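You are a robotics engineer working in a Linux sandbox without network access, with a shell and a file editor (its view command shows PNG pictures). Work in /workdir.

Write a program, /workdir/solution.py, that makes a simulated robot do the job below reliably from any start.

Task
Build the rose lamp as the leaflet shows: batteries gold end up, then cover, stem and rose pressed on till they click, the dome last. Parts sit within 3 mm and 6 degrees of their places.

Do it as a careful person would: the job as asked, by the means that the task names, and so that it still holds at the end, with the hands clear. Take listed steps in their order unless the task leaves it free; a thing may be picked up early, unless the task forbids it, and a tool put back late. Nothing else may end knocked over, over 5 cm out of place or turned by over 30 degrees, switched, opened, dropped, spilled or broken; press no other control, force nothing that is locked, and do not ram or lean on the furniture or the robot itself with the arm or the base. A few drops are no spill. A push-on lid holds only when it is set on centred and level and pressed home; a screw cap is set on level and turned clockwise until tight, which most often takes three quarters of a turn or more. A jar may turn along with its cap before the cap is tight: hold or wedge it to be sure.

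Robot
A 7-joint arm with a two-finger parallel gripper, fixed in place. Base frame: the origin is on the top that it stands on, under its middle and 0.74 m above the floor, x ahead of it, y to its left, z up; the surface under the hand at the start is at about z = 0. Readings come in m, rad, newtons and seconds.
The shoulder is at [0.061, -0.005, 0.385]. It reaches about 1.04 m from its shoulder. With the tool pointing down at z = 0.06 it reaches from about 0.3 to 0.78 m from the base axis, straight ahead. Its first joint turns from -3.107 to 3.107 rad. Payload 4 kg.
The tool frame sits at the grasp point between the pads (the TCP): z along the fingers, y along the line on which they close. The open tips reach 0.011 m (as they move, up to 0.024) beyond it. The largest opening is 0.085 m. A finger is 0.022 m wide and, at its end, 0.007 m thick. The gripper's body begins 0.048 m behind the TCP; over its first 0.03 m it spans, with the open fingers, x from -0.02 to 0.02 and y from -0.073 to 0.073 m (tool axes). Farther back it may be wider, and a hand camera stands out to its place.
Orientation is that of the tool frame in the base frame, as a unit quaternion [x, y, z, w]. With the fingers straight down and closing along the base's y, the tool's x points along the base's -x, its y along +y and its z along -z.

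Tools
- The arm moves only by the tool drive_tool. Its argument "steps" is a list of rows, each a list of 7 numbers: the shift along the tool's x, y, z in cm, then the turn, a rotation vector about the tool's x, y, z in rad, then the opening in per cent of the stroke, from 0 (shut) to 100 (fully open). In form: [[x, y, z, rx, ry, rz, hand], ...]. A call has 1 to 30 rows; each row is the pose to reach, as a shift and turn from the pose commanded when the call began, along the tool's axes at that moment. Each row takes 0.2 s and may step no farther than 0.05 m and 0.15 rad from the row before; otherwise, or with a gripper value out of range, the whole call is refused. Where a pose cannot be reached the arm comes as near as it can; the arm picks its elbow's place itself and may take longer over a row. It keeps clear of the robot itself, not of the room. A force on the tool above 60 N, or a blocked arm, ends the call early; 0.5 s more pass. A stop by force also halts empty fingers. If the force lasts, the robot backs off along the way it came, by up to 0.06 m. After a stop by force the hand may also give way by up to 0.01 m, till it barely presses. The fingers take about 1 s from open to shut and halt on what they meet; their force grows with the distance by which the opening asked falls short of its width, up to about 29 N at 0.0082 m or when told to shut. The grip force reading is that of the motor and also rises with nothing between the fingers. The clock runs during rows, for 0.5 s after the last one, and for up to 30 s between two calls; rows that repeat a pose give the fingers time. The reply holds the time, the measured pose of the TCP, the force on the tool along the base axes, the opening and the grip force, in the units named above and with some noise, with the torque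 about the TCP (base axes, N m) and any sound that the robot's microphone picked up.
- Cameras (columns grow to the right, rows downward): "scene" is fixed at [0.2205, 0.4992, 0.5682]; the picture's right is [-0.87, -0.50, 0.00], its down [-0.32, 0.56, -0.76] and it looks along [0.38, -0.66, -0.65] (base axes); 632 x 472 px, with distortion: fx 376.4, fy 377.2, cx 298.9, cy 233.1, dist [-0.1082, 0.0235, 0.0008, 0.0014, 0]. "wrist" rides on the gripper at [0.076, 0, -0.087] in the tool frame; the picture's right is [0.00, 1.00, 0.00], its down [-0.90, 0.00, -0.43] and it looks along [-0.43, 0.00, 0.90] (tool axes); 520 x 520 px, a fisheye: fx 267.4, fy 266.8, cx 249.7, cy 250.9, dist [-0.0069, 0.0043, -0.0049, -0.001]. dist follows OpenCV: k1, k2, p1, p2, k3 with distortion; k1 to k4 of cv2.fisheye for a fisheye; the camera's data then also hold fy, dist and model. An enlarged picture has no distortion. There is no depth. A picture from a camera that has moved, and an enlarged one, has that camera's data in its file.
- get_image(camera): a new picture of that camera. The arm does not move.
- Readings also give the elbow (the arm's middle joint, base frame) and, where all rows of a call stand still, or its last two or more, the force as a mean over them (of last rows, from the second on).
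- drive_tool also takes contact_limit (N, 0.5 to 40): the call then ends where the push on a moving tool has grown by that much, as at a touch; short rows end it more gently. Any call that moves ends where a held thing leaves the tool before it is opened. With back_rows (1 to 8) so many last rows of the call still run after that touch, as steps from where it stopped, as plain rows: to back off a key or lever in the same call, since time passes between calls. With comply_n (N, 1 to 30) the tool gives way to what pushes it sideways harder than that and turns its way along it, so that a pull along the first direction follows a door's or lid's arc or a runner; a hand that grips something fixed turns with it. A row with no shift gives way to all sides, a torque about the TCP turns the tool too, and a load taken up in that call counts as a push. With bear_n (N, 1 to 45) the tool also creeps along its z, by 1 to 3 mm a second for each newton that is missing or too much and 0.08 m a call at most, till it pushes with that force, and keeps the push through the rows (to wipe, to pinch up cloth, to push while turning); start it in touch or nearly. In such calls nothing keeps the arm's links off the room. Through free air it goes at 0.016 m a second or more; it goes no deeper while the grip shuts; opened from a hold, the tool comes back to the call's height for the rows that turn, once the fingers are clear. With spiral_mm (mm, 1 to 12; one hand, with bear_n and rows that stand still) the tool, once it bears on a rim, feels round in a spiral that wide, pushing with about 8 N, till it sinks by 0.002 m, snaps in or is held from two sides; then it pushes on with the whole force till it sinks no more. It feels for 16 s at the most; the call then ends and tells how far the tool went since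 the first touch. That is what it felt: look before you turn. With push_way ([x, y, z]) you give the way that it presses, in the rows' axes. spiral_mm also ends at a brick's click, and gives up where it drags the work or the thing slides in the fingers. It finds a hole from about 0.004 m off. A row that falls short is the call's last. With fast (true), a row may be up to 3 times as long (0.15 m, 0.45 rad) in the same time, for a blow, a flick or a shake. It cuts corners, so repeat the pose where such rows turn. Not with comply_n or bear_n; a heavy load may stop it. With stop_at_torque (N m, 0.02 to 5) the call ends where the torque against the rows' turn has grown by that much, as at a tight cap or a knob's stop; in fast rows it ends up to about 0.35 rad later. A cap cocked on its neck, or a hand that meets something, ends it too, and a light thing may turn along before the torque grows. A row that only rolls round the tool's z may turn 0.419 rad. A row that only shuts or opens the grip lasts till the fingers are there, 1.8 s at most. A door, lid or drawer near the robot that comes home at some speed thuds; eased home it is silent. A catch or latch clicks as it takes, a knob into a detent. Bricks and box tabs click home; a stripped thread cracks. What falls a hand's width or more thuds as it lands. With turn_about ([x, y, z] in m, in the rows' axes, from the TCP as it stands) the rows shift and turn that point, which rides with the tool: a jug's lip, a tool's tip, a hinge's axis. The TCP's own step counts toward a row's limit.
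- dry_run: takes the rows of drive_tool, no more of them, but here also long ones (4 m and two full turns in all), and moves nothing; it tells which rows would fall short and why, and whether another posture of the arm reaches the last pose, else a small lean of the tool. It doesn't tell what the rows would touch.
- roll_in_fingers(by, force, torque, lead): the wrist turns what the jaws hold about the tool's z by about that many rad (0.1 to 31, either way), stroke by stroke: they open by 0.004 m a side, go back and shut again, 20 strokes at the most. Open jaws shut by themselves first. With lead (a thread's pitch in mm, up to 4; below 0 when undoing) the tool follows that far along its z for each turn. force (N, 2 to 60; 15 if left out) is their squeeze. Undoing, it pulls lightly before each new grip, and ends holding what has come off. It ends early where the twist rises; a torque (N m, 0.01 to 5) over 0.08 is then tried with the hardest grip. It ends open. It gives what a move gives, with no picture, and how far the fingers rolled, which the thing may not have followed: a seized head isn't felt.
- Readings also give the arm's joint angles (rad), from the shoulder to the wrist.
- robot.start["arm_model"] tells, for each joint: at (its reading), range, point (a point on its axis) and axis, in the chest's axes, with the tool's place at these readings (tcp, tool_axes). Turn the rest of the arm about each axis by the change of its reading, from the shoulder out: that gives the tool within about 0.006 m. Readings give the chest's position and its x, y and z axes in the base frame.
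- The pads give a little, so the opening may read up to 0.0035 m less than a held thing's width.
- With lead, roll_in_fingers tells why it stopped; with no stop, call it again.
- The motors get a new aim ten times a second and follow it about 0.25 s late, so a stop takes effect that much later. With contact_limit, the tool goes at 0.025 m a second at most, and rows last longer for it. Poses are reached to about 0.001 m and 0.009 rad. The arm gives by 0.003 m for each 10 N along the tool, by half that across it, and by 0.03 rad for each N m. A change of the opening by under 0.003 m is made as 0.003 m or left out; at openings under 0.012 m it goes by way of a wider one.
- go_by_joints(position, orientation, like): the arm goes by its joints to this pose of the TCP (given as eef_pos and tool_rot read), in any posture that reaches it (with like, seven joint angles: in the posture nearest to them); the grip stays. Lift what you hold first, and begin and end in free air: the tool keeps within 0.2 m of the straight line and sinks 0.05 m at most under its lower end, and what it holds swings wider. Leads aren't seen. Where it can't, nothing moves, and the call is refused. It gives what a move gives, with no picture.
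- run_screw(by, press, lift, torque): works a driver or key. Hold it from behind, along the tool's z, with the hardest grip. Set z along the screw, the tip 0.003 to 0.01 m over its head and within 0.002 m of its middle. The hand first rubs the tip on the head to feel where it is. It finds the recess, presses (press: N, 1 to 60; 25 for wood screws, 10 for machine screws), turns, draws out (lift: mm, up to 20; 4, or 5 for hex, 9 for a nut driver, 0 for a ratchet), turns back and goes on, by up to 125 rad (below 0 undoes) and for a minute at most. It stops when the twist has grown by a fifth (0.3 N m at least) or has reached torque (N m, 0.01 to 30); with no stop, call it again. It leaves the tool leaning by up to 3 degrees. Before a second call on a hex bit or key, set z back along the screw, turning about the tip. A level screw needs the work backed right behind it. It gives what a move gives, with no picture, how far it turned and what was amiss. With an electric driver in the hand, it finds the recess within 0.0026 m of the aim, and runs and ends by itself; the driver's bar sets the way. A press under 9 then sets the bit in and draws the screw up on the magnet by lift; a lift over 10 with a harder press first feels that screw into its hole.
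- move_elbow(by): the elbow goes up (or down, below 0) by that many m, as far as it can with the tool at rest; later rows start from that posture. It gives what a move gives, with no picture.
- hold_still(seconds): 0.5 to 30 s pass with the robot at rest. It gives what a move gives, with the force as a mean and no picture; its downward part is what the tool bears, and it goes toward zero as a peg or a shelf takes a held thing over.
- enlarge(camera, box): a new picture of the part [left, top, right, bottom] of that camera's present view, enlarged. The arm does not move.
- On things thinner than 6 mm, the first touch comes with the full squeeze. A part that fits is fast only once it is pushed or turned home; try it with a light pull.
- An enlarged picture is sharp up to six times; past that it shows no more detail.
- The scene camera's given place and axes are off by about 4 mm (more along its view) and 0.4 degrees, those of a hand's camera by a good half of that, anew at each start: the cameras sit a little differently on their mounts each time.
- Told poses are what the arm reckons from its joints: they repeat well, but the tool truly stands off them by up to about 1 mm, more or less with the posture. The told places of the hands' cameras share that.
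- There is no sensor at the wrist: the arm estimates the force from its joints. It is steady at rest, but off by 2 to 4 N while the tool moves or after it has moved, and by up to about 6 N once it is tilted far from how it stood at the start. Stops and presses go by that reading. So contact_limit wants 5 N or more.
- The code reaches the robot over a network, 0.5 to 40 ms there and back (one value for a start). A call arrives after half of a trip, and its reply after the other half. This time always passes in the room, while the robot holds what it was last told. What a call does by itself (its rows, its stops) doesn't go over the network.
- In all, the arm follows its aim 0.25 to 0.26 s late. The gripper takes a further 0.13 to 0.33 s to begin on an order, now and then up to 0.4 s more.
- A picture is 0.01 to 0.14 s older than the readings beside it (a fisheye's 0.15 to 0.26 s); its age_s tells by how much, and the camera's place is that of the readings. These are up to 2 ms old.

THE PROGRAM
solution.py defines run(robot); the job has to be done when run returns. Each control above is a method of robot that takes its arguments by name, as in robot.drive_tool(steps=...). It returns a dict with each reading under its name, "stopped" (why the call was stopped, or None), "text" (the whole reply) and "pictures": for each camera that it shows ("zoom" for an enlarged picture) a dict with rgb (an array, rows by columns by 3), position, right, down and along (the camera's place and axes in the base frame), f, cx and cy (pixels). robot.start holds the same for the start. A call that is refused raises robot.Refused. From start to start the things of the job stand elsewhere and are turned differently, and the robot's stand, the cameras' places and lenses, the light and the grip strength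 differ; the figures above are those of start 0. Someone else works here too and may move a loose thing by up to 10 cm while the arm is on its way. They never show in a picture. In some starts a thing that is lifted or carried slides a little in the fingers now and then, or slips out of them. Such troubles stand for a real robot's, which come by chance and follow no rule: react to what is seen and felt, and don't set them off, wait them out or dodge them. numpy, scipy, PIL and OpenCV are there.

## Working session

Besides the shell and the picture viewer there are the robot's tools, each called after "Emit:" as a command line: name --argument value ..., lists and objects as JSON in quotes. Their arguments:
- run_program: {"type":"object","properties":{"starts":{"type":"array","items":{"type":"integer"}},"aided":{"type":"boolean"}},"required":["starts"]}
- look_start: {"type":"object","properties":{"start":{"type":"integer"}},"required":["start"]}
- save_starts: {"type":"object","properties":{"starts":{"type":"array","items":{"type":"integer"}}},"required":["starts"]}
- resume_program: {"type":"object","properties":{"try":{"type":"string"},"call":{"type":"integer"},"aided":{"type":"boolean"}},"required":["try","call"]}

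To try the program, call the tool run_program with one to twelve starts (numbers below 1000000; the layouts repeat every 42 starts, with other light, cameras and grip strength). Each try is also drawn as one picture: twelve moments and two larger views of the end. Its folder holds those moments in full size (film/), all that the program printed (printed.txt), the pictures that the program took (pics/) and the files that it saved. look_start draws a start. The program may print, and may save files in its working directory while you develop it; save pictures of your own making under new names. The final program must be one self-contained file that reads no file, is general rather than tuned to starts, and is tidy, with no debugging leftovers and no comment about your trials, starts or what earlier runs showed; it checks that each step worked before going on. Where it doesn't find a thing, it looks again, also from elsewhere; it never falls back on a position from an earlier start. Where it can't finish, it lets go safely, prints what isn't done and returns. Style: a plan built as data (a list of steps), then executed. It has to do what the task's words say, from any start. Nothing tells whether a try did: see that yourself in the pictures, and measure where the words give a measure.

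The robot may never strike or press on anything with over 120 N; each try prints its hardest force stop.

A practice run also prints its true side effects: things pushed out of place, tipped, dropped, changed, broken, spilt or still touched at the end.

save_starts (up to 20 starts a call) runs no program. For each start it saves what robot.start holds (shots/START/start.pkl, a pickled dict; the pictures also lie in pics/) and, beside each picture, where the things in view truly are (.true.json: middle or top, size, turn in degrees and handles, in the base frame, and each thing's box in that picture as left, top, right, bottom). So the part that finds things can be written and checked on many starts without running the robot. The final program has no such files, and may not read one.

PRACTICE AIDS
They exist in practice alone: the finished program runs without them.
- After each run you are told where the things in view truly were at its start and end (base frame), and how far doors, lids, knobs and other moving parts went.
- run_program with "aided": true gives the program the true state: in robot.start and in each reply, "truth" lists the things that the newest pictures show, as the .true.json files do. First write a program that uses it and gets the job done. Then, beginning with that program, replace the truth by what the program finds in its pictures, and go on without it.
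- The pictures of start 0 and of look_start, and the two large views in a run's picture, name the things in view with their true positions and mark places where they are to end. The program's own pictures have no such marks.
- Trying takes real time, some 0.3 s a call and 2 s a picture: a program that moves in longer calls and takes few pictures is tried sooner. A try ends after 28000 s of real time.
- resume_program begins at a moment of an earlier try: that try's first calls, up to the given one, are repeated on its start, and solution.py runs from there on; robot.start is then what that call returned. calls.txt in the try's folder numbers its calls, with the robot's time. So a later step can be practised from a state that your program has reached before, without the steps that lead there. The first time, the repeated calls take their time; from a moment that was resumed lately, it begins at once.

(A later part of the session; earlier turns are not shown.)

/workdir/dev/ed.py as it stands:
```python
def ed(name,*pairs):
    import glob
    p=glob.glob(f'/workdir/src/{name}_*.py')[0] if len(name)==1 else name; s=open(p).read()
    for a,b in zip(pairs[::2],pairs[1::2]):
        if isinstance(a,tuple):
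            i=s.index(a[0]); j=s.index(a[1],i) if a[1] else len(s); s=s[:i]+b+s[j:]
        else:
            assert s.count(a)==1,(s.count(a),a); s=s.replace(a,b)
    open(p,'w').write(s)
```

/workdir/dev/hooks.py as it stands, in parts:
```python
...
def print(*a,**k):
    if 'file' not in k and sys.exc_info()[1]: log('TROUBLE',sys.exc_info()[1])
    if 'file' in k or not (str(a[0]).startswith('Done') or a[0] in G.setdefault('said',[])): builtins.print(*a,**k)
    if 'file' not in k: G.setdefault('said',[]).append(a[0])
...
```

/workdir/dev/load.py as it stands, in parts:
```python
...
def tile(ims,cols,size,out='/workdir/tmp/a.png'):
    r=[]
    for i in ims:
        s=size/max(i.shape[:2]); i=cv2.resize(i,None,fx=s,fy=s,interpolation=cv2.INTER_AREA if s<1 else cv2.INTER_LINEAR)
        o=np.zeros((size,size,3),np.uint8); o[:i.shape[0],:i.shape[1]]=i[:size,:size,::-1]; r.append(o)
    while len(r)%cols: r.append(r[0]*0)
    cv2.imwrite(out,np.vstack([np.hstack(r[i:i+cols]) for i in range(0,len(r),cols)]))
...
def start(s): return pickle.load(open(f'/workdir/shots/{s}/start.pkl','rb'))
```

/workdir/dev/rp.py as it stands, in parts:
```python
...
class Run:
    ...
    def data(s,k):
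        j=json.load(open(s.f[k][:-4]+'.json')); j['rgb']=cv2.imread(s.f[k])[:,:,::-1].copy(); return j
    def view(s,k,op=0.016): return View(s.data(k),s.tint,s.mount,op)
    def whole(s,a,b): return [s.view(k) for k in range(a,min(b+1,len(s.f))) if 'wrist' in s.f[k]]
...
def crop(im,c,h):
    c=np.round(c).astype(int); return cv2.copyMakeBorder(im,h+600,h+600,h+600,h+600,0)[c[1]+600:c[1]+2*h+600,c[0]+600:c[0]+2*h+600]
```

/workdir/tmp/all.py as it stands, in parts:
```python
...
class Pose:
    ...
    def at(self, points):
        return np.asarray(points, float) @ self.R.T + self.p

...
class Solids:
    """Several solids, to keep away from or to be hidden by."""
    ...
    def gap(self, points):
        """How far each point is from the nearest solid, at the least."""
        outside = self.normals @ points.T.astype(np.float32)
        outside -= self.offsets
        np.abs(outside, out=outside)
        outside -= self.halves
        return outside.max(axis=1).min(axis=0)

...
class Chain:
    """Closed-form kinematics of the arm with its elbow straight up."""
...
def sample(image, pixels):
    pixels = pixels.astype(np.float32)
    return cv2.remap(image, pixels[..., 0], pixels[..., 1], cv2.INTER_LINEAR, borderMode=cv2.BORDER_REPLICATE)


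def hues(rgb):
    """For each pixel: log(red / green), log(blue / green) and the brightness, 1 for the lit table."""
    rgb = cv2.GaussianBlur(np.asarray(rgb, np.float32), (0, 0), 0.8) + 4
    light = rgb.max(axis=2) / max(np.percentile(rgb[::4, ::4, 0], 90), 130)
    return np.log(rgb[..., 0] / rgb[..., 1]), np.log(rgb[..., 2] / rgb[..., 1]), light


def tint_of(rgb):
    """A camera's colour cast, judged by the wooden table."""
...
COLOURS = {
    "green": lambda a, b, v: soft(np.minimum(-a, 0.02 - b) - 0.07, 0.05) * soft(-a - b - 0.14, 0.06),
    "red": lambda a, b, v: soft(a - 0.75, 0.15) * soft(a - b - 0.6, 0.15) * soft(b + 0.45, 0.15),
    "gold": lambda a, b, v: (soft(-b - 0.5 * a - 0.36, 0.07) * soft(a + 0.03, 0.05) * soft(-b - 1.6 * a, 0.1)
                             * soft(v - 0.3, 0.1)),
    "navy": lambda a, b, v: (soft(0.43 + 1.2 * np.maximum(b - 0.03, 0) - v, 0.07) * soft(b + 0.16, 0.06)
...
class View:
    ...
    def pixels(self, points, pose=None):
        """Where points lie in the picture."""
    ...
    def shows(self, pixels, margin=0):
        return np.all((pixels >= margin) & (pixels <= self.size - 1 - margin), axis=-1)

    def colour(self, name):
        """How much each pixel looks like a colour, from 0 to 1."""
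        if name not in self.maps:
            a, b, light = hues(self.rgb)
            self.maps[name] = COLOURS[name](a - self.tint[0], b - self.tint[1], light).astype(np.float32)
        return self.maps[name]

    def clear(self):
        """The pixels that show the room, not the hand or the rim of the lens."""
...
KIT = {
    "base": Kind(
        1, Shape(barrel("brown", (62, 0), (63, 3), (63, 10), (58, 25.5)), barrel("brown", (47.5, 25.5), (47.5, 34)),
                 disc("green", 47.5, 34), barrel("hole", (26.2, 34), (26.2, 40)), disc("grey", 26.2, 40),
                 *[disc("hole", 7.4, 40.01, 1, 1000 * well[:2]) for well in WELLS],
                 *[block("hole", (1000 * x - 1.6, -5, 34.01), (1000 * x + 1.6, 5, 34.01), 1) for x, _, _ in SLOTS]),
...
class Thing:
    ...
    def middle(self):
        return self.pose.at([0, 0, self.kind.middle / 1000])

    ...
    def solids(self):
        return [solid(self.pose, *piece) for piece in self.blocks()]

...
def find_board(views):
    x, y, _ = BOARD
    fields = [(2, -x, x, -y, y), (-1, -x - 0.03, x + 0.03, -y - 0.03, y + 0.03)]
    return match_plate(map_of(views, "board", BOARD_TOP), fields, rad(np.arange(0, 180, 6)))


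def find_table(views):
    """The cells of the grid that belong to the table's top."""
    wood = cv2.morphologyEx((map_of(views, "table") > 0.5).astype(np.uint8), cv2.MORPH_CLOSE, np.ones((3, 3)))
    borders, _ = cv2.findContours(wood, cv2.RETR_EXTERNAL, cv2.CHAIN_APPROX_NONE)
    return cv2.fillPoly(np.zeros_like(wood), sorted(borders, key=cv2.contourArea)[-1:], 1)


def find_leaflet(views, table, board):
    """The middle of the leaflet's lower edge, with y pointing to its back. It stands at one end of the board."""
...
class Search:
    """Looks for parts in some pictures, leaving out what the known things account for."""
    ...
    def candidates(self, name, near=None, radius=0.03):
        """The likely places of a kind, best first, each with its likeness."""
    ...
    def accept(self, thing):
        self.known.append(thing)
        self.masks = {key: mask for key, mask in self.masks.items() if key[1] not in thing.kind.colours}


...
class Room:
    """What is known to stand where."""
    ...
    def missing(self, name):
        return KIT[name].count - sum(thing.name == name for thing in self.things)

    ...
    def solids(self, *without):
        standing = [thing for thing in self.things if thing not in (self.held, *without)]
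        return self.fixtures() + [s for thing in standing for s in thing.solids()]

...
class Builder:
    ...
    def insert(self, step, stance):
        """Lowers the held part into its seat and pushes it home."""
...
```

View /workdir/tmp/a.png

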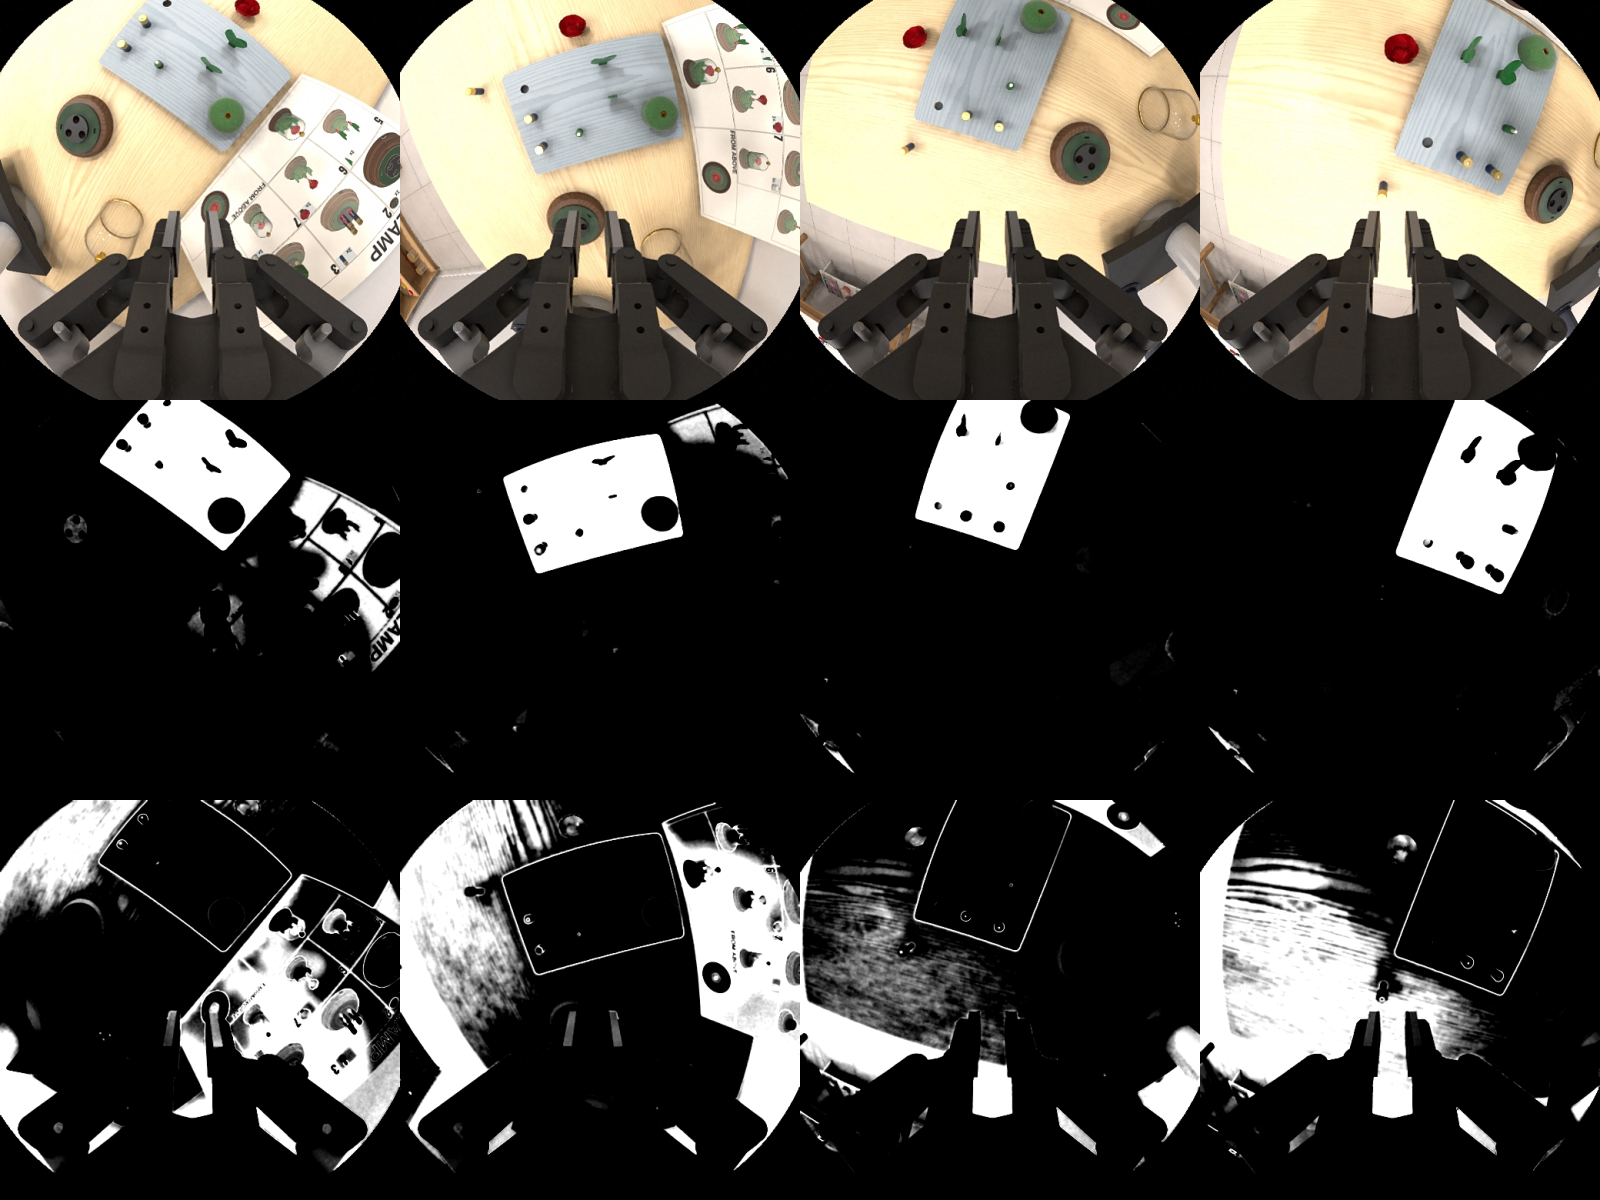

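```bash
cd /workdir/dev; cat > tint2.py <<'EOF'
from rp import *
ims={}
for d in sorted(glob.glob('/workdir/runs/0*start*')):
    f=glob.glob(d+'/pics/000_wrist.png')
    if f: ims[int(d.split('start')[1])]=f[0]
for d in glob.glob('/workdir/shots/*'): ims[int(d.split('/')[-1])]=d+'/pics/000_wrist.png'
def new(rgb):
    a,b,light=hues(rgb); usable=(light>0.55)&(cv2.dilate(rgb.max(axis=2),np.ones((3,3)))<250)
    tint=(0.0,0.0)
    for _ in range(5):
        red,blue=a-0.12-tint[0],b+0.25-tint[1]
        wood=(np.abs(red)<0.14)&(np.abs(red-blue)<0.15)&usable
        if wood.sum()>200: tint=(np.median(a[wood])-0.12,np.median(b[wood])+0.25)
    return tint
def dark(rgb):
    a,b,l=hues(rgb); mx=rgb.max(axis=2); m=(mx>22)&(mx<70)&(abs(a)<0.3)&(abs(b)<0.3)
    return np.median(a[m])-0.053,np.median(b[m])+0.094
R=[]
for s,f in sorted(ims.items()):
    rgb=cv2.imread(f)[:,:,::-1].copy()
    g=[np.clip(rgb*k,0,255).astype(np.uint8) for k in (1.25,1.5)]
    R.append((s,np.percentile(rgb[::4,::4,0],90),np.mean(rgb.max(axis=2)>=253),*tint_of(rgb),*new(rgb),*dark(rgb),*new(g[0]),*new(g[1])))
R=np.array(R); np.set_printoptions(precision=3)
print(len(R)); print(R[np.argsort(-R[:,2])][:8])
for n,c in (('old',3),('new',5),('new1.25',9),('new1.5',11)):
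    d=R[:,c:c+2]-R[:,7:9]; print(n,'vs dark',np.median(d,0),d.std(0),np.sort(np.abs(d).max(1))[-6:])
d=R[:,5:7]-R[:,3:5]; print('new-old',np.median(d,0),np.sort(np.abs(d).max(1))[-8:])
print(R[np.argsort(-np.abs(R[:,5:7]-R[:,7:9]).max(1))][:6])
print(R[np.argsort(R[:,1])][:4])
EOF
time python3 tint2.py
```

```text
181
[[ 41.    255.      0.376  -0.118   0.155  -0.024   0.008  -0.052   0.067  -0.008   0.002   0.007   0.005]
 [ 85.    255.      0.234   0.026  -0.01    0.047  -0.022   0.04   -0.006   0.055  -0.022   0.009   0.108]
 [141.    255.      0.159   0.002   0.005   0.007  -0.004  -0.014   0.047   0.014  -0.027   0.031  -0.014]
 [105.    254.      0.125   0.01   -0.015   0.024  -0.033  -0.009   0.034   0.036  -0.049   0.046  -0.04 ]
 [ 97.    252.      0.1     0.03   -0.014   0.04   -0.039   0.048  -0.036   0.055  -0.059   0.07   -0.06 ]
 [107.    250.      0.075   0.035   0.001   0.045  -0.027   0.045  -0.003   0.055  -0.045   0.071  -0.046]
 [ 96.    246.      0.074   0.013  -0.003   0.016  -0.014  -0.011   0.048   0.026  -0.035   0.036  -0.036]
 [ 23.    251.      0.073   0.017   0.003   0.026  -0.011   0.015   0.027   0.034  -0.038   0.054  -0.045]]
old vs dark [-0.003  0.001] [0.013 0.024] [0.051 0.053 0.055 0.055 0.058 0.088]
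new vs dark [-0.001 -0.006] [0.013 0.023] [0.056 0.058 0.059 0.06  0.062 0.067]
new1.25 vs dark [ 0.007 -0.028] [0.015 0.03 ] [0.083 0.083 0.083 0.083 0.084 0.197]
new1.5 vs dark [ 0.018 -0.04 ] [0.016 0.03 ] [0.087 0.089 0.09  0.093 0.114 0.196]
new-old [ 0.002 -0.004] [0.018 0.018 0.02  0.021 0.025 0.026 0.028 0.148]
[[105.    254.      0.125   0.01   -0.015   0.024  -0.033  -0.009   0.034   0.036  -0.049   0.046  -0.04 ]
 [ 96.    246.      0.074   0.013  -0.003   0.016  -0.014  -0.011   0.048   0.026  -0.035   0.036  -0.036]
 [ 41.    255.      0.376  -0.118   0.155  -0.024   0.008  -0.052   0.067  -0.008   0.002   0.007   0.005]
 [187.    166.      0.     -0.009   0.041  -0.009   0.04   -0.038   0.099  -0.008   0.039  -0.003   0.026]
 [ 51.    228.      0.011   0.02    0.024   0.021   0.021  -0.002   0.079   0.028  -0.005   0.04   -0.013]
 [ 45.    228.      0.009   0.006   0.009   0.008   0.007  -0.019   0.063   0.015  -0.021   0.028  -0.027]]
[[   7.     148.       0.      -0.002    0.001    0.003   -0.009   -0.006    0.005    0.004   -0.012    0.004   -0.013]
 [ 169.     148.       0.       0.035    0.051    0.038    0.047    0.044    0.045    0.039    0.045    0.042    0.038]
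 [1003.     153.       0.      -0.006    0.026   -0.003    0.019    0.001    0.025   -0.002    0.016    0.       0.01 ]
 [ 188.     159.       0.      -0.008    0.001   -0.006   -0.004    0.      -0.017   -0.005   -0.006    0.      -0.02 ]]
real	1m4.446s
user	1m2.697s
sys	0m1.785s
```

```bash
cd /workdir/dev; cat > tint3.py <<'EOF'
from rp import *
from multiprocessing import Pool
seen={}
for d in sorted(glob.glob('/workdir/runs/0*start*')):
    if len(glob.glob(d+'/pics/*.png'))>8: seen[int(d.split('start')[1])]=d
def new(rgb,lo,hi):
    a,b,light=hues(rgb); usable=(light>lo)&(cv2.dilate(rgb.max(axis=2),np.ones((3,3)))<hi)
    tint=(0.0,0.0)
    for _ in range(5):
        red,blue=a-0.12-tint[0],b+0.25-tint[1]
        wood=(np.abs(red)<0.14)&(np.abs(red-blue)<0.15)&usable
        if wood.sum()>200: tint=(np.median(a[wood])-0.12,np.median(b[wood])+0.25)
    return tint
def one(sd):
    s,d=sd
    r=Run(d.split('/')[-1]); rgb=r.data(0)['rgb']
    if s==41: r.tint=(-0.04,0.04)
    vs=r.whole(1,3)
    if len(vs)<3: return None
    b,sb=find_board(vs)
    bp=b.at(np.stack(np.meshgrid(np.linspace(-.09,.09,20),np.linspace(-.13,.13,20),[0.018]),-1)[:,:,0]); A=[];B=[]
    for v in vs:
        px=v.pixels(bp); ok=v.shows(px)&(sample(v.clear().astype(np.float32),px)>.9); h=hues(v.rgb); A+=list(sample(h[0],px)[ok]); B+=list(sample(h[1],px)[ok])
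    return (s,sb,np.median(A),np.median(B),*tint_of(rgb),*new(rgb,0.7,250),*new(rgb,0.7,254),*new(rgb,0.55,250))
with Pool(2) as p: R=np.array([x for x in p.map(one,sorted(seen.items())) if x])
np.save('/workdir/tmp/tint3.npy',R); np.set_printoptions(precision=3)
for n,c in (('old',4),('.7 250',6),('.7 254',8),('.55',10)):
    d=R[:,2:4]-R[:,c:c+2]; print(n,np.median(d,0),d.std(0),np.sort(d[:,1])[[0,1,2,-4,-3,-2,-1]],np.sort(d[:,1]-d[:,0])[[0,1,2,-2,-1]],d[R[:,0]==41])
EOF
time python3 tint3.py
```

```text
old [-0.064  0.008] [0.007 0.013] [-0.109 -0.002 -0.002  0.035  0.035  0.04   0.043] [-0.125  0.056  0.056  0.114  0.119] [[ 0.017 -0.109]]
.7 250 [-0.065  0.012] [0.004 0.009] [-0.002 -0.001 -0.     0.038  0.04   0.04   0.043] [0.056 0.057 0.057 0.119 0.124] [[-0.076  0.038]]
.7 254 [-0.065  0.011] [0.004 0.009] [-0.002 -0.001 -0.     0.037  0.039  0.04   0.043] [0.056 0.057 0.057 0.119 0.122] [[-0.075  0.037]]
.55 [-0.066  0.015] [0.004 0.009] [-0.001 -0.     0.     0.039  0.039  0.042  0.044] [0.058 0.058 0.061 0.123 0.124] [[-0.078  0.039]]
real	1m39.509s
user	3m3.168s
sys	0m6.256s
```

```bash
cd /workdir/dev; cp -r ../src ../tmp/src_040; cat > ../tmp/e.py <<'EOF'
import sys; sys.path.insert(0,'/workdir/dev')
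from ed import ed
ed('c',
('def tint_of(rgb):','# How much a pixel'),'''def tint_of(rgb):
    """A camera's colour cast, judged by the wooden table where that is well lit but not burnt out."""
    a, b, light = hues(rgb)
    lit = (light > 0.65) & (cv2.dilate(rgb.max(axis=2), np.ones((3, 3))) < BURNT)
    tint = (0.0, 0.0)
    for _ in range(5):
        red, blue = a - WOOD[0] - tint[0], b - WOOD[1] - tint[1]
        wood = (np.abs(red) < 0.14) & (np.abs(red - blue) < 0.15) & lit
        if wood.sum() > 200:
            tint = (np.median(a[wood]) - WOOD[0], np.median(b[wood]) - WOOD[1])
    return tint


''',
'''def soft(x, width):''','''WOOD = (0.12, -0.25)  # the table's hues
BURNT = 250  # a pixel this bright has lost some of its colour


def soft(x, width):''',
'''            self.maps[name] = COLOURS[name](a - self.tint[0], b - self.tint[1], light).astype(np.float32)
''','''            a, b = a - self.tint[0], b - self.tint[1]
            burnt = self.rgb[..., 0] >= BURNT
            warmth = np.where(a - b > 0.14, 1.0, 0.25)[burnt]  # at least the table's, or that of white paper
            a[burnt], b[burnt] = np.maximum(a[burnt], warmth * WOOD[0]), np.minimum(b[burnt], warmth * WOOD[1])
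            self.maps[name] = COLOURS[name](a, b, light).astype(np.float32)
''')
EOF
python3 ../tmp/e.py; cat > gain.py <<'EOF'
from rp import *
from multiprocessing import Pool
def one(a):
    name,gain=a
    r=Run(name); f=r.data
    def data(k):
        j=f(k); j['rgb']=np.clip(j['rgb']*gain,0,255).astype(np.uint8); return j
    r.data=data; r.tint=None; r.tint=r.view(0).tint
    vs=r.whole(1,3); table=find_table(vs); b,s=find_board(vs); l,o=find_leaflet(vs,table,b)
    room=Room(Chain(start(0))); room.table,room.board,room.leaflet=table,b,l
    vs=r.whole(1,7); se=Search(room,vs,[]); out=[]
    for n in KIT:
        for sc,th in se.candidates(n):
            apart=all(Solids(x.solids()).gap(th.middle[None])[0]>0.004 for x in room.things)
            if sc>0.28 and apart and room.missing(n): room.things.append(th); se.accept(th); out.append('%s%.2f'%(n[:3],sc))
    return '%s g%.2f tint %s table %d board %s %.2f leaflet %s %.2f  %s'%(name,gain,np.round(r.tint,2),table.sum(),b.p[:2],s,l.p[:2],o,' '.join(out))
jobs=[(n,g) for n,gs in (('040_start41',(1,1.1,1.2)),('030_start85',(1,1.1,1.2)),('040_start33',(1,1.3,1.5)),('0*_start7',(1,0.8,0.7))) for g in gs]
with Pool(2) as p:
    for x in p.imap(one,jobs): print(x,flush=True)
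EOF
time python3 gain.py
```

```text
040_start41 g1.00 tint [-0.02  0.01] table 20622 board [0.61 0.23] 0.90 leaflet [0.66 0.04] 0.88  bas0.68 dom0.41 cov0.80 ros0.87 lea0.86 lea0.75 bat0.49 bat0.47 bat0.36 ste0.39
040_start41 g1.10 tint [-0.02  0.  ] table 13077 board [0.61 0.23] 0.91 leaflet [0.665 0.045] 0.79  bas0.66 dom0.39 cov0.85 ros0.87 lea0.85 lea0.74 bat0.48 bat0.47 ste0.39
040_start41 g1.20 tint [-0.01  0.  ] table 11164 board [0.61 0.23] 0.89 leaflet [0.665 0.045] 0.81  bas0.65 dom0.38 cov0.88 ros0.87 lea0.85 lea0.73 bat0.47 bat0.44 ste0.40
030_start85 g1.00 tint [ 0.05 -0.02] table 17493 board [0.575 0.255] 0.89 leaflet [0.625 0.075] 0.86  bas0.66 dom0.77 cov0.84 ros0.88 lea0.86 lea0.71 bat0.59 bat0.54 bat0.52 ste0.83
030_start85 g1.10 tint [ 0.05 -0.02] table 10933 board [0.575 0.255] 0.87 leaflet [0.63  0.075] 0.77  bas0.65 dom0.76 cov0.87 ros0.88 lea0.86 lea0.71 bat0.55 bat0.52 bat0.49 ste0.82
030_start85 g1.20 tint [ 0.05 -0.02] table 8176 board [0.575 0.255] 0.71 leaflet [0.605 0.05 ] 0.74  bas0.65 dom0.76 cov0.88 ros0.88 lea0.86 lea0.71 bat0.51 bat0.51 bat0.48 ste0.82
040_start33 g1.00 tint [ 0.03 -0.02] table 25562 board [0.615 0.16 ] 0.89 leaflet [ 0.66  -0.025] 0.86  bas0.70 cov0.73 ros0.87 lea0.84 lea0.70 bat0.57 bat0.54 bat0.40 ste0.69
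040_start33 g1.30 tint [ 0.04 -0.04] table 25530 board [0.615 0.16 ] 0.90 leaflet [ 0.66  -0.025] 0.84  bas0.70 cov0.77 ros0.87 lea0.81 lea0.65 bat0.56 bat0.54 bat0.39 ste0.71
040_start33 g1.50 tint [ 0.05 -0.04] table 14556 board [0.615 0.16 ] 0.90 leaflet [ 0.665 -0.02 ] 0.79  bas0.68 cov0.83 ros0.87 lea0.81 lea0.64 bat0.54 bat0.51 bat0.42 ste0.71
0*_start7 g1.00 tint [-0. -0.] table 26075 board [0.32  0.545] 0.86 leaflet [0.48  0.465] 0.88  bas0.72 dom0.73 cov0.72 ros0.90 lea0.80 lea0.72 bat0.59 bat0.51 bat0.47 ste0.78
0*_start7 g0.80 tint [-0.  0.] table 26012 board [0.32  0.545] 0.86 leaflet [0.48  0.465] 0.87  bas0.72 dom0.74 cov0.68 ros0.90 lea0.81 lea0.72 bat0.60 bat0.52 bat0.49 ste0.78
0*_start7 g0.70 tint [-0.    0.01] table 23164 board [0.32  0.545] 0.84 leaflet [0.48  0.465] 0.74  bas0.71 dom0.75 cov0.60 ros0.90 lea0.81 lea0.74 bat0.61 bat0.52 bat0.49 ste0.77
real	1m7.734s
user	2m6.578s
sys	0m1.515s
```

```bash
cd /workdir; cat runs/040_start40/printed.txt; grep -n -i "left the tool\|thud\|slip" runs/040_start40/calls.txt | head; sed -n 700,760p runs/040_start40/calls.txt | cut -c1-200; ls runs/040_start40 runs/040_start40/film; cat dev/pics.py
```

```text
Done: put battery 1 in, gold end up
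Done: put battery 2 in, gold end up
Done: put battery 3 in, gold end up
Done: press the cover on
press the stem on: the part slipped out of the fingers
Done: press the stem on
Done: push leaf 1 into its slot
Done: push leaf 2 into its slot
Done: press the rose on
set the dome over it all: the part slipped out of the fingers
set the dome over it all: no dome is to be found
set the dome over it all: no dome is to be found
set the dome over it all: no dome is to be found
Stopped: the dome is not to be found. Not done: set the dome over it all.
700 1162.6 s drive_tool
701 1164.4 s go_by_joints
702 1167.2 s drive_tool
703 1167.9 s drive_tool
704 1168.0 s enlarge
705 1170.9 s drive_tool
706 1171.6 s drive_tool
707 1171.6 s enlarge
708 1176.8 s drive_tool
709 1178.6 s go_by_joints
710 1179.8 s drive_tool
711 1180.5 s drive_tool
712 1180.5 s enlarge
713 1184.6 s drive_tool
714 1185.9 s drive_tool
715 1186.7 s drive_tool
716 1186.7 s enlarge
717 1187.8 s drive_tool
718 1188.7 s drive_tool
719 1189.6 s drive_tool
720 1190.6 s drive_tool
721 1194.5 s drive_tool
722 1196.2 s drive_tool
723 1198.5 s drive_tool
724 1200.2 s drive_tool
725 1201.7 s hold_still
726 1205.5 s drive_tool
727 1206.2 s drive_tool
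728 1206.3 s get_image
729 1208.7 s drive_tool
730 1209.5 s drive_tool
731 1209.5 s get_image
732 1212.7 s drive_tool
733 1213.5 s drive_tool
734 1213.5 s get_image
735 1216.4 s drive_tool
736 1217.2 s drive_tool
737 1217.2 s get_image
738 1218.9 s drive_tool
739 1220.0 s go_by_joints
740 1221.4 s drive_tool
741 1222.1 s drive_tool
742 1222.1 s get_image
743 1225.3 s drive_tool
744 1226.0 s drive_tool
745 1226.0 s get_image
746 1226.4 s get_image
747 1232.1 s drive_tool
748 1233.4 s drive_tool
749 1234.1 s drive_tool
750 1234.1 s get_image
751 1236.6 s drive_tool
752 1237.3 s drive_tool
753 1237.4 s get_image
754 1238.4 s drive_tool
755 1240.4 s go_by_joints
756 1242.8 s drive_tool
757 1244.1 s go_by_joints
758 1245.0 s drive_tool
759 1245.8 s drive_tool
760 1245.8 s get_image
runs/040_start40:
calls.txt
film
film.png
pics
printed.txt
solution.py

runs/040_start40/film:
00_0s.png
01_56s.png
02_108s.png
03_181s.png
04_293s.png
05_461s.png
06_635s.png
07_879s.png
08_1083s.png
09_1264s.png
10_1391s.png
11_1596s.png
# usage: pics.py run cols size p1 p2 a-b ...  (p = picture counter of log.txt)
import cv2,glob,numpy as np,sys
d=sorted(glob.glob(f'/workdir/runs/{sys.argv[1]}'))[-1]; cols,size=int(sys.argv[2]),int(sys.argv[3])
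f=sorted(glob.glob(f'{d}/pics/*.png'),key=lambda x:int(x.split('/')[-1].split('_')[0]))[1:]
ks=[k for a in sys.argv[4:] for k in range(int(a.split('-')[0]),int(a.split('-')[-1])+1)]
ims=[]
for k in ks:
    i=cv2.imread(f[k]); s=size/max(i.shape[:2]); i=cv2.resize(i,None,fx=s,fy=s,interpolation=cv2.INTER_AREA)
    o=np.zeros((size,size,3),np.uint8); o[:i.shape[0],:i.shape[1]]=i[:size,:size]
    cv2.putText(o,'p%d '%k+f[k].split('/')[-1][:-4],(4,16),0,0.5,(0,255,255),1); ims.append(o)
while len(ims)%cols: ims.append(ims[0]*0)
cv2.imwrite('/workdir/tmp/a.png',np.vstack([np.hstack(ims[i:i+cols]) for i in range(0,len(ims),cols)]))
```

```bash
cd /workdir; cat dev/domet.py; echo -----; cat dev/dometest.py; ls dev; ls runs/040_start40/pics/*.png | wc -l; cd dev; python3 pics.py 040_start40 4 400 132-147
```

```text
# ---- test: the dome is first set on off centre, or the base is doubted while the dome is held, or it has slid
def mode(s):
    if 'rng' not in G:
        G['rng']=np.random.default_rng(int(1e7*abs(s.room.board.p[0]))%100000); G['mode']=G['rng'].choice(['off','off','slide','slide']); log('MODE',G['mode'])
    return G['mode']
_line_up=Builder.line_up
def line_up(s,step,tool):
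    r=_line_up(s,step,tool)
    if step.part=='dome' and mode(s)=='doubt' and not G.get('did'):
        G['k']=G.get('k',0)+1
        if G['k']>=G.setdefault('when',G['rng'].integers(1,4)):
            G['did']=True; s.room.base.views=[]; raise Trouble('forced doubt')
    return r
Builder.line_up=line_up
_insert=Builder.insert
def insert(s,step,stance):
    if step.part=='dome' and mode(s)=='off' and not G.get('did'):
        G['did']=True
        s.scout.travel(stance.tool.raised(step.gates[0]+0.02)); tool=s.line_up(step,stance.tool)
        for gate in step.gates: tool=s.hover(step,tool,gate)
        off=G['rng'].uniform(0.005,0.008)*level(G['rng'].uniform(0,6.28)); log('OFF',1000*off)
        s.arm.settle(tool.raised(0.012).moved(off)); s.arm.feel(tool.moved(off),5,0.001); return
    return _insert(s,step,stance)
Builder.insert=insert
_pick=Builder.pick
def pick(s,th,move):
    grip=s.arm.grip
    if th.name=='dome' and mode(s)=='slide':
        x=G['rng'].uniform(4,9)/1000
        def g(o):
            if o==0.0: s.arm.settle(s.arm.pose.raised(x)); log('SLID',th.name,'%.1f'%(1000*x))
            return grip(o)
        s.arm.grip=g
    try: return _pick(s,th,move)
    finally: s.arm.__dict__.pop('grip',None)
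Builder.pick=pick
-----
from rp import *
from multiprocessing import Pool
def one(d):
    name=d.split('/')[-1]; L=open(d+'/log.txt').read()
    if 'STEP set the dome' not in L or not os.path.exists(d+'/fits.pkl'): return ''
    L=L[L.index('STEP set the dome'):]; F=pickle.load(open(d+'/fits.pkl','rb')); r=Run(name); out=[]
    for m in re.finditer(r'\[\d+ p(\d+) [^\]]*\]\s+seated (\S+) (\S+) (\S+) shares (\S+) (\S+) err\[([^\]]*)\] tilt \d+/(\d+)',L):
        k=int(m[1]); fs=[f for f in F if f[0]==k]; base=[f for f in fs if f[1]==['base']][-1]; ds=[f for f in fs if f[1]==['dome']][:2]
        best=max(ds,key=lambda f:f[6]+0.1*(f is ds[0])); true=Pose(best[4],best[5]).at([0,0,0.0715])-np.array(m[7].split(),float)/1000
        r.mount[:]=ds[0][8]; n=ds[0][7]; views=[r.view(j) for j in range(k-n,k)]
        room=Room(Chain(start(0))); room.board=Pose([5,5,0]); room.things=[Thing('base',Pose(base[4],base[5]))]
        seat=Pose(ds[0][2],ds[0][3]); dome=Thing('dome',seat)
        class S: pass
        s=S(); s.room=room; t=time.time(); p=Scout.lean_dome(s,dome,views); t=time.time()-t
        q,sh=fit_outline(dome.kind.shape,p,views,[0.002,0.002,0.003,0.04,0.04,1e-4],p,0.006,[])
        c=lambda P:1000*(P.at([0,0,0.0715])-seat.at([0,0,0.0715]))
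        like=Search(room,views,[]).likeness(Thing('dome',q))
        out.append('%s n%d true %s t%s | knob %s | fit %s t%.0f share %.2f like %.2f | old %s %s sh %s (%.1fs)'%(name,n,np.round(1000*(true-seat.at([0,0,0.0715])),1),m[8],np.round(c(p),1),np.round(c(q),1),np.degrees(angle_between(q.axis,UP)),sh,like,m[2],m[3],m[5],t))
    return '\n'.join(out)
if __name__=='__main__':
    ds=[d for a in sys.argv[1:] for d in sorted(glob.glob(f'/workdir/runs/{a}*'))]
    for x in Pool(os.cpu_count()).imap(one,ds):
        if x: print(x,flush=True)
bp.py
bright.py
col.py
dbg.py
domet.py
dometest.py
dragt.py
drop.py
e1.py
e2.py
e3.py
e4.py
e5.py
e6.py
e7.py
ed.py
ev.sh
fit2.py
fitdims.py
flat.py
flip.py
fx.py
gain.py
grip.py
hooks.py
it.py
lg.sh
lib0.py
load.py
mast.py
mont.py
ok.py
pics.py
rp.py
scenes.py
shelf.py
shelf2.py
slide.py
st.py
sum.sh
t_98.py
t_98b.py
t_all.py
t_c.py
t_cal.py
t_cal2.py
t_cam.py
t_col.py
t_cov.py
t_drag.py
t_el.py
t_ends.py
t_ends2.py
t_ends3.py
t_find.py
t_h.py
t_hand.py
t_l.py
t_leaf.py
t_lf.py
t_lft.py
t_loc.py
t_loc2.py
t_map.py
t_o.py
t_plan.py
t_r.py
t_rose.py
t_s.py
t_start.py
t_stat.py
t_tint.py
t_v.py
t_why.py
t_x.py
t_yaw.py
tint.py
tint2.py
tint3.py
260
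```

View /workdir/tmp/a.png

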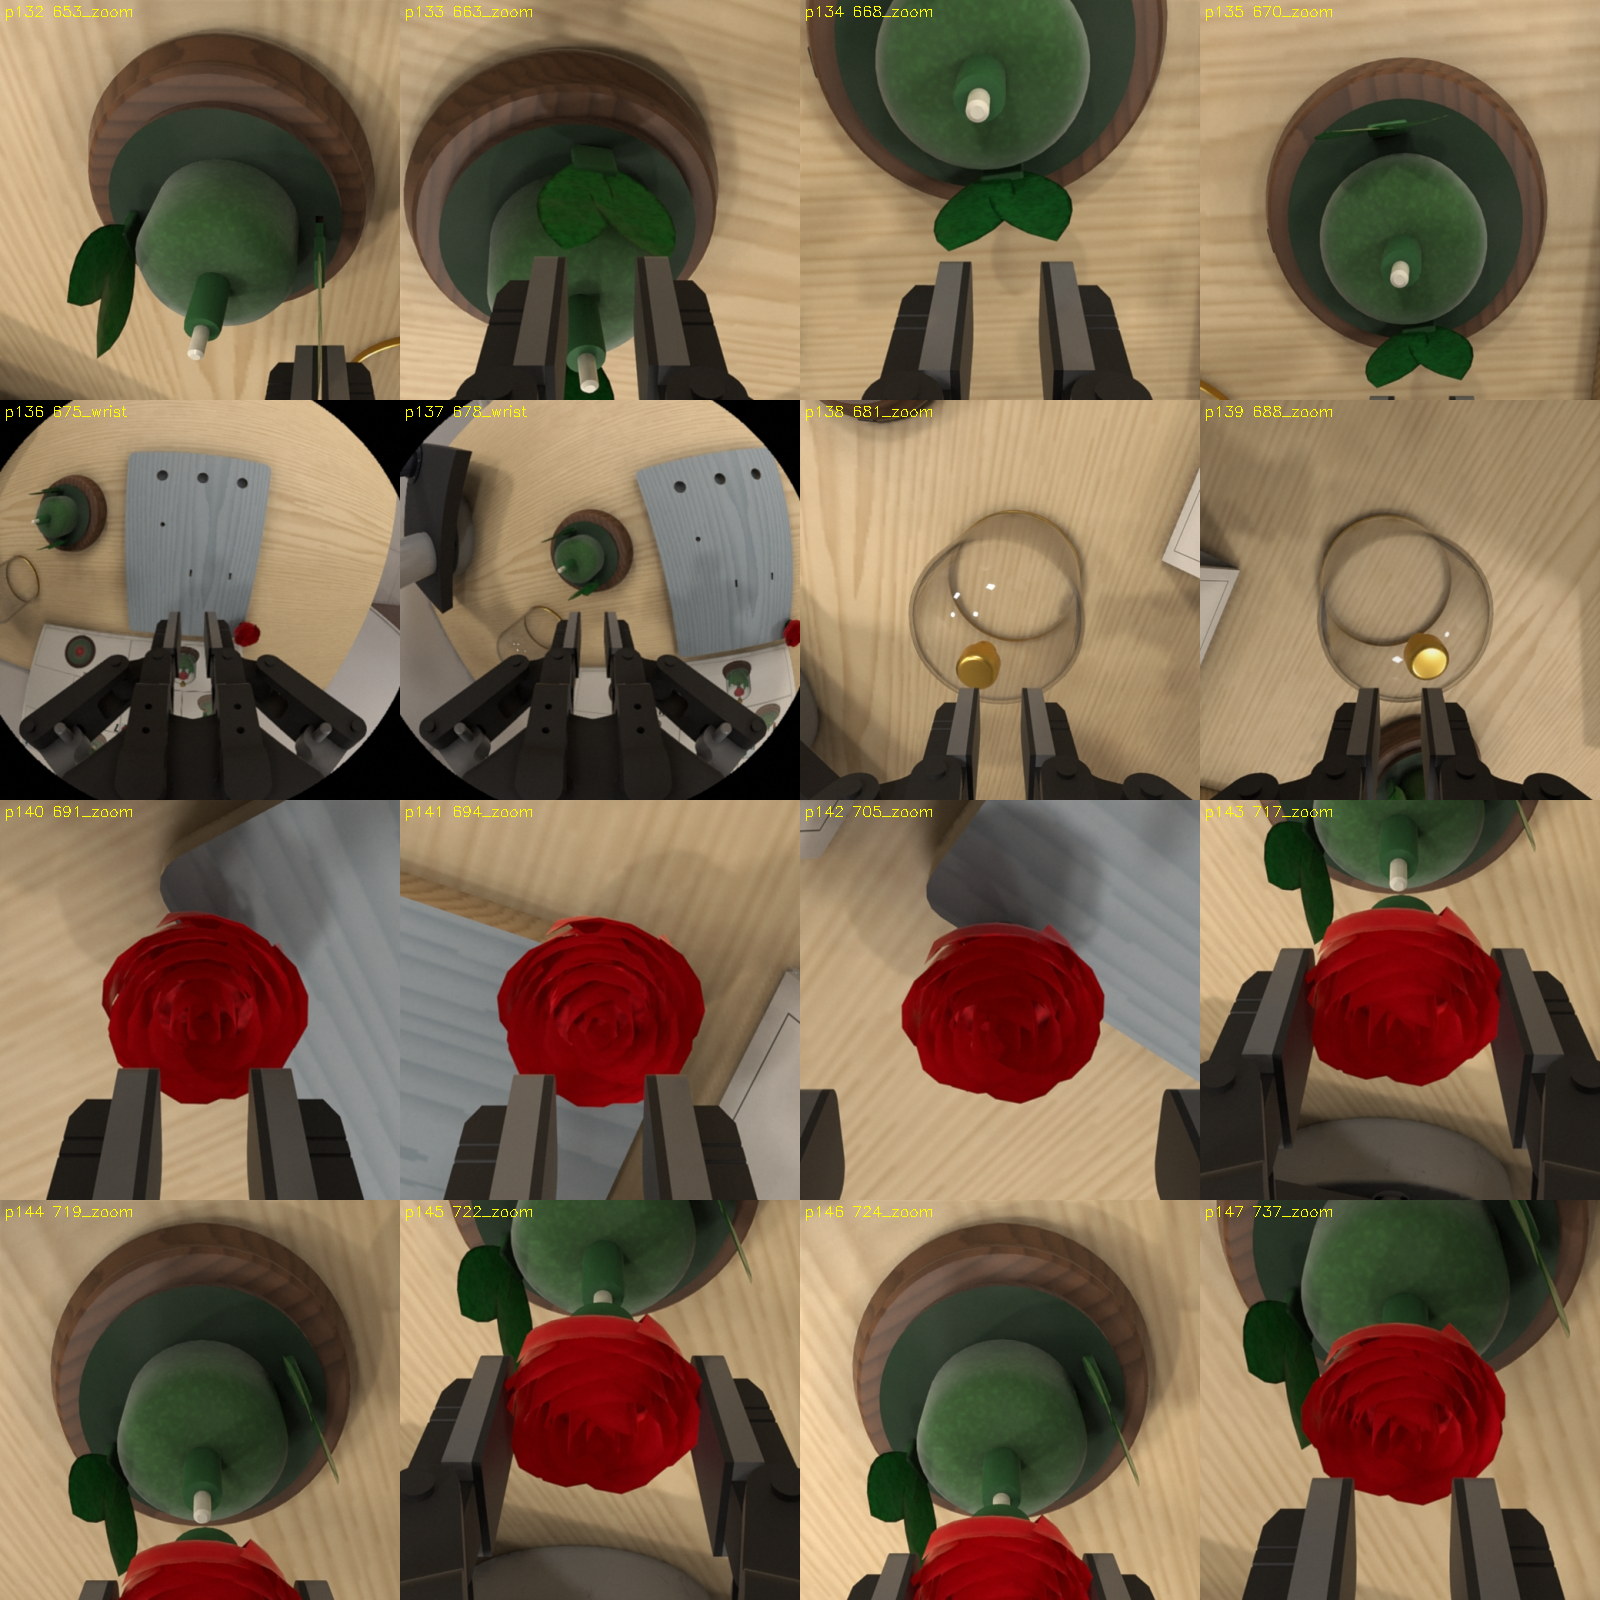

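```bash
cd /workdir/dev; python3 pics.py 040_start40 4 400 149-164; ls ../runs/040_start40/pics/ | sed -n 296,330p | tr '\n' ' '; grep -n "hold_still" ../runs/040_start40/calls.txt
```

```text
563_zoom.png 565_zoom.json 565_zoom.png 572_zoom.json 572_zoom.png 574_zoom.json 574_zoom.png 586_zoom.json 586_zoom.png 592_zoom.json 592_zoom.png 594_zoom.json 594_zoom.png 597_wrist.json 597_wrist.png 600_wrist.json 600_wrist.png 603_zoom.json 603_zoom.png 608_zoom.json 608_zoom.png 613_zoom.json 613_zoom.png 618_zoom.json 618_zoom.png 621_zoom.json 621_zoom.png 627_zoom.json 627_zoom.png 633_zoom.json 633_zoom.png 643_zoom.json 643_zoom.png 645_zoom.json 645_zoom.png 396:396 697.1 s hold_still
725:725 1201.7 s hold_still
833:833 1329.6 s hold_still
937:937 1458.7 s hold_still
1045:1045 1594.2 s hold_still
```

View /workdir/tmp/a.png

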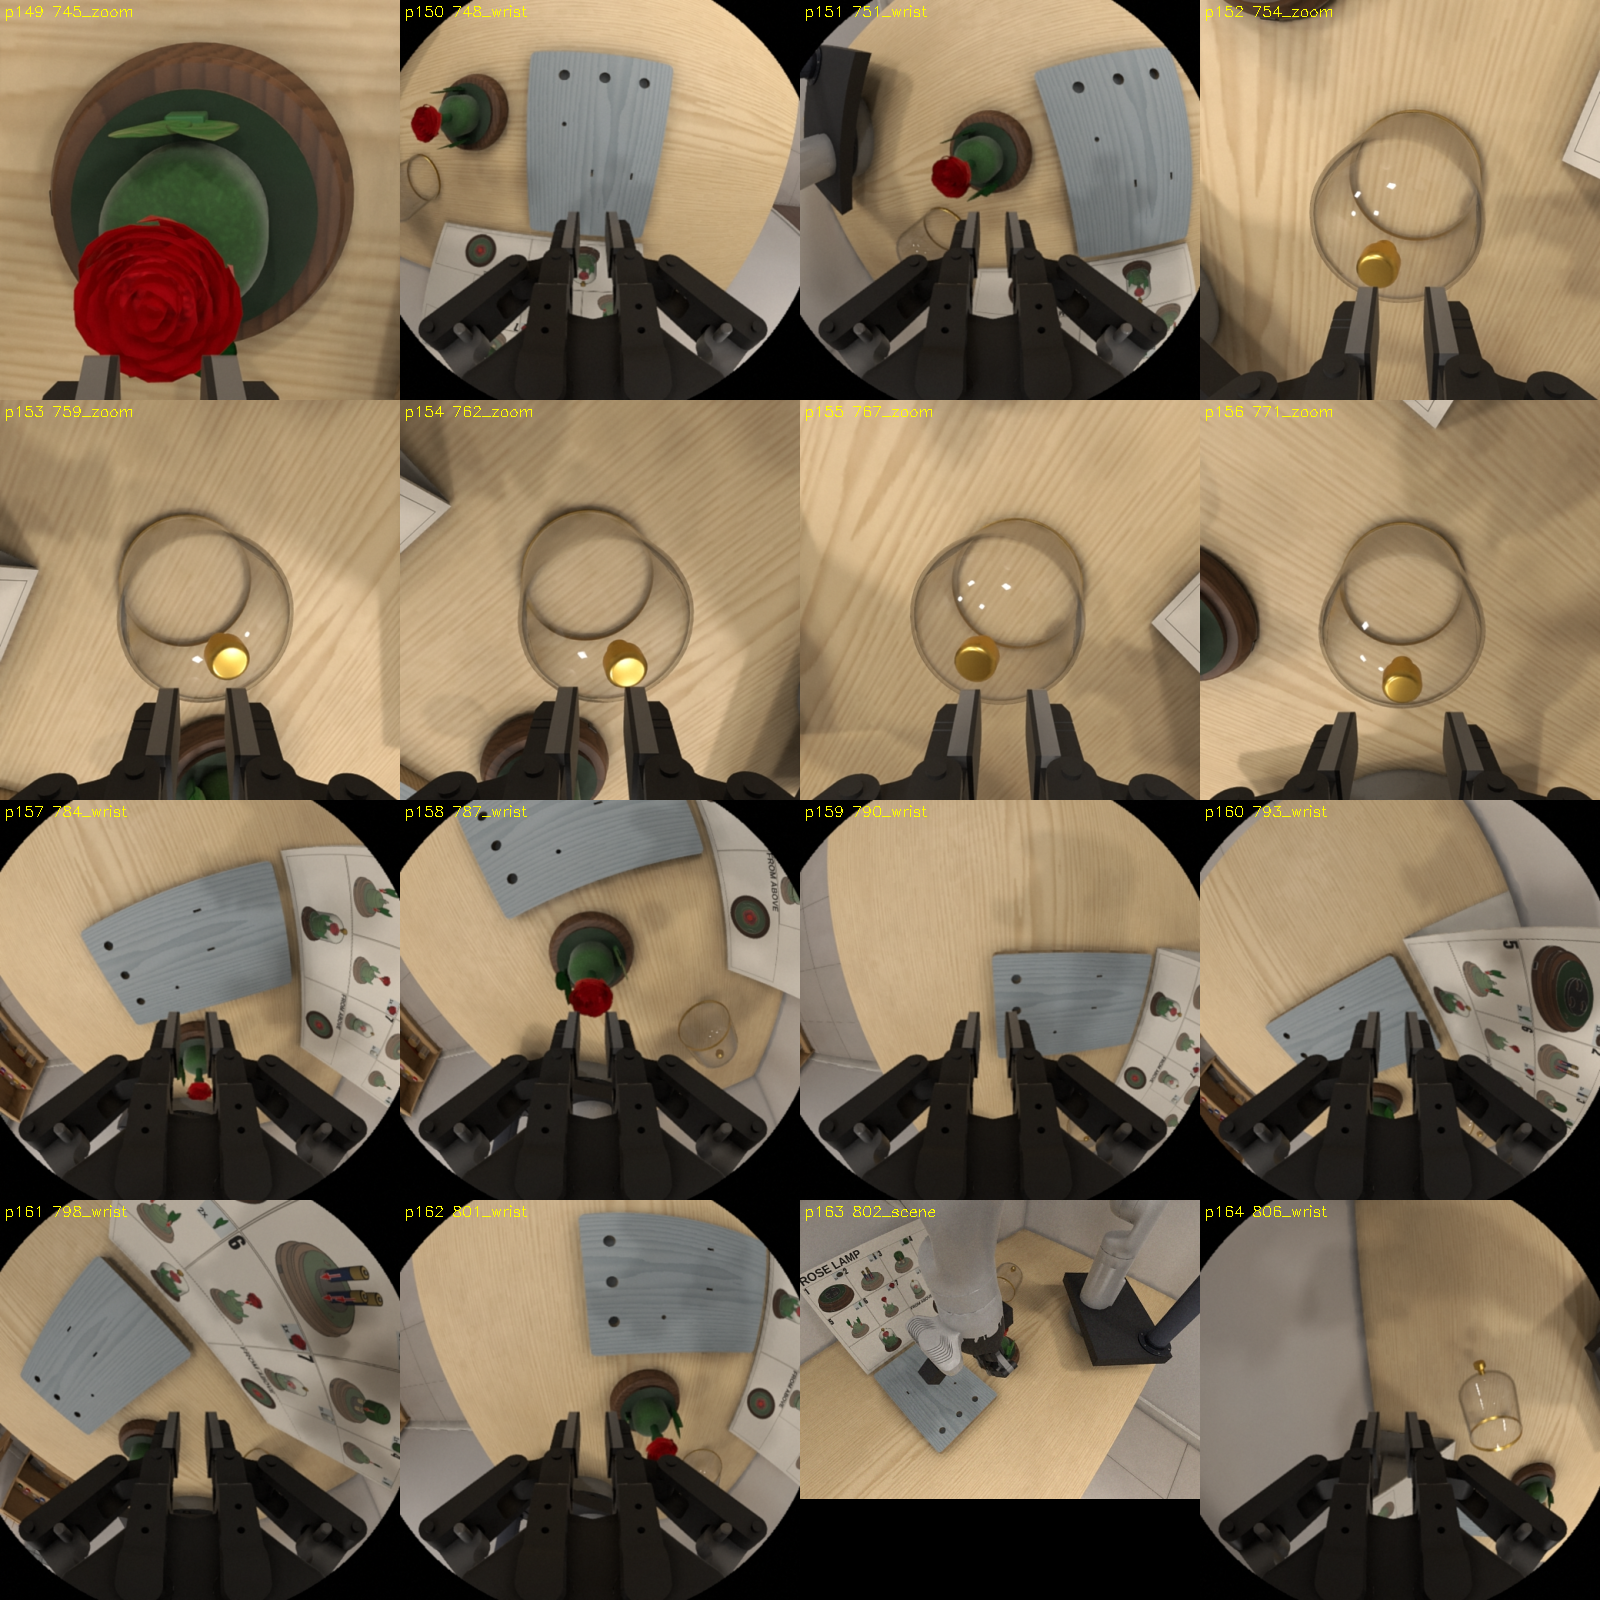

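```bash
cd /workdir/dev; cat > lie.py <<'EOF'
from rp import *
r=Run('040_start40'); ims=[]; ks=[]
for k in range(157,200):
    if 'wrist' not in r.f[k]: continue
    v=r.view(k); c=v.pixels(np.array([0.311,-0.163,0.052]))
    if v.shows(c,40) and v.clear()[int(c[1]),int(c[0])]:
        ks.append(k); ims+=[crop(v.rgb,c,90),crop(np.dstack([255*v.colour('gold')]*3).astype(np.uint8),c,90)]
print(ks); tile(ims[:18],6,270)
EOF
python3 lie.py
```

```text
[158, 162, 164, 165, 166, 171, 173, 175, 176, 177, 187, 190, 192, 195, 196, 198, 199]
```

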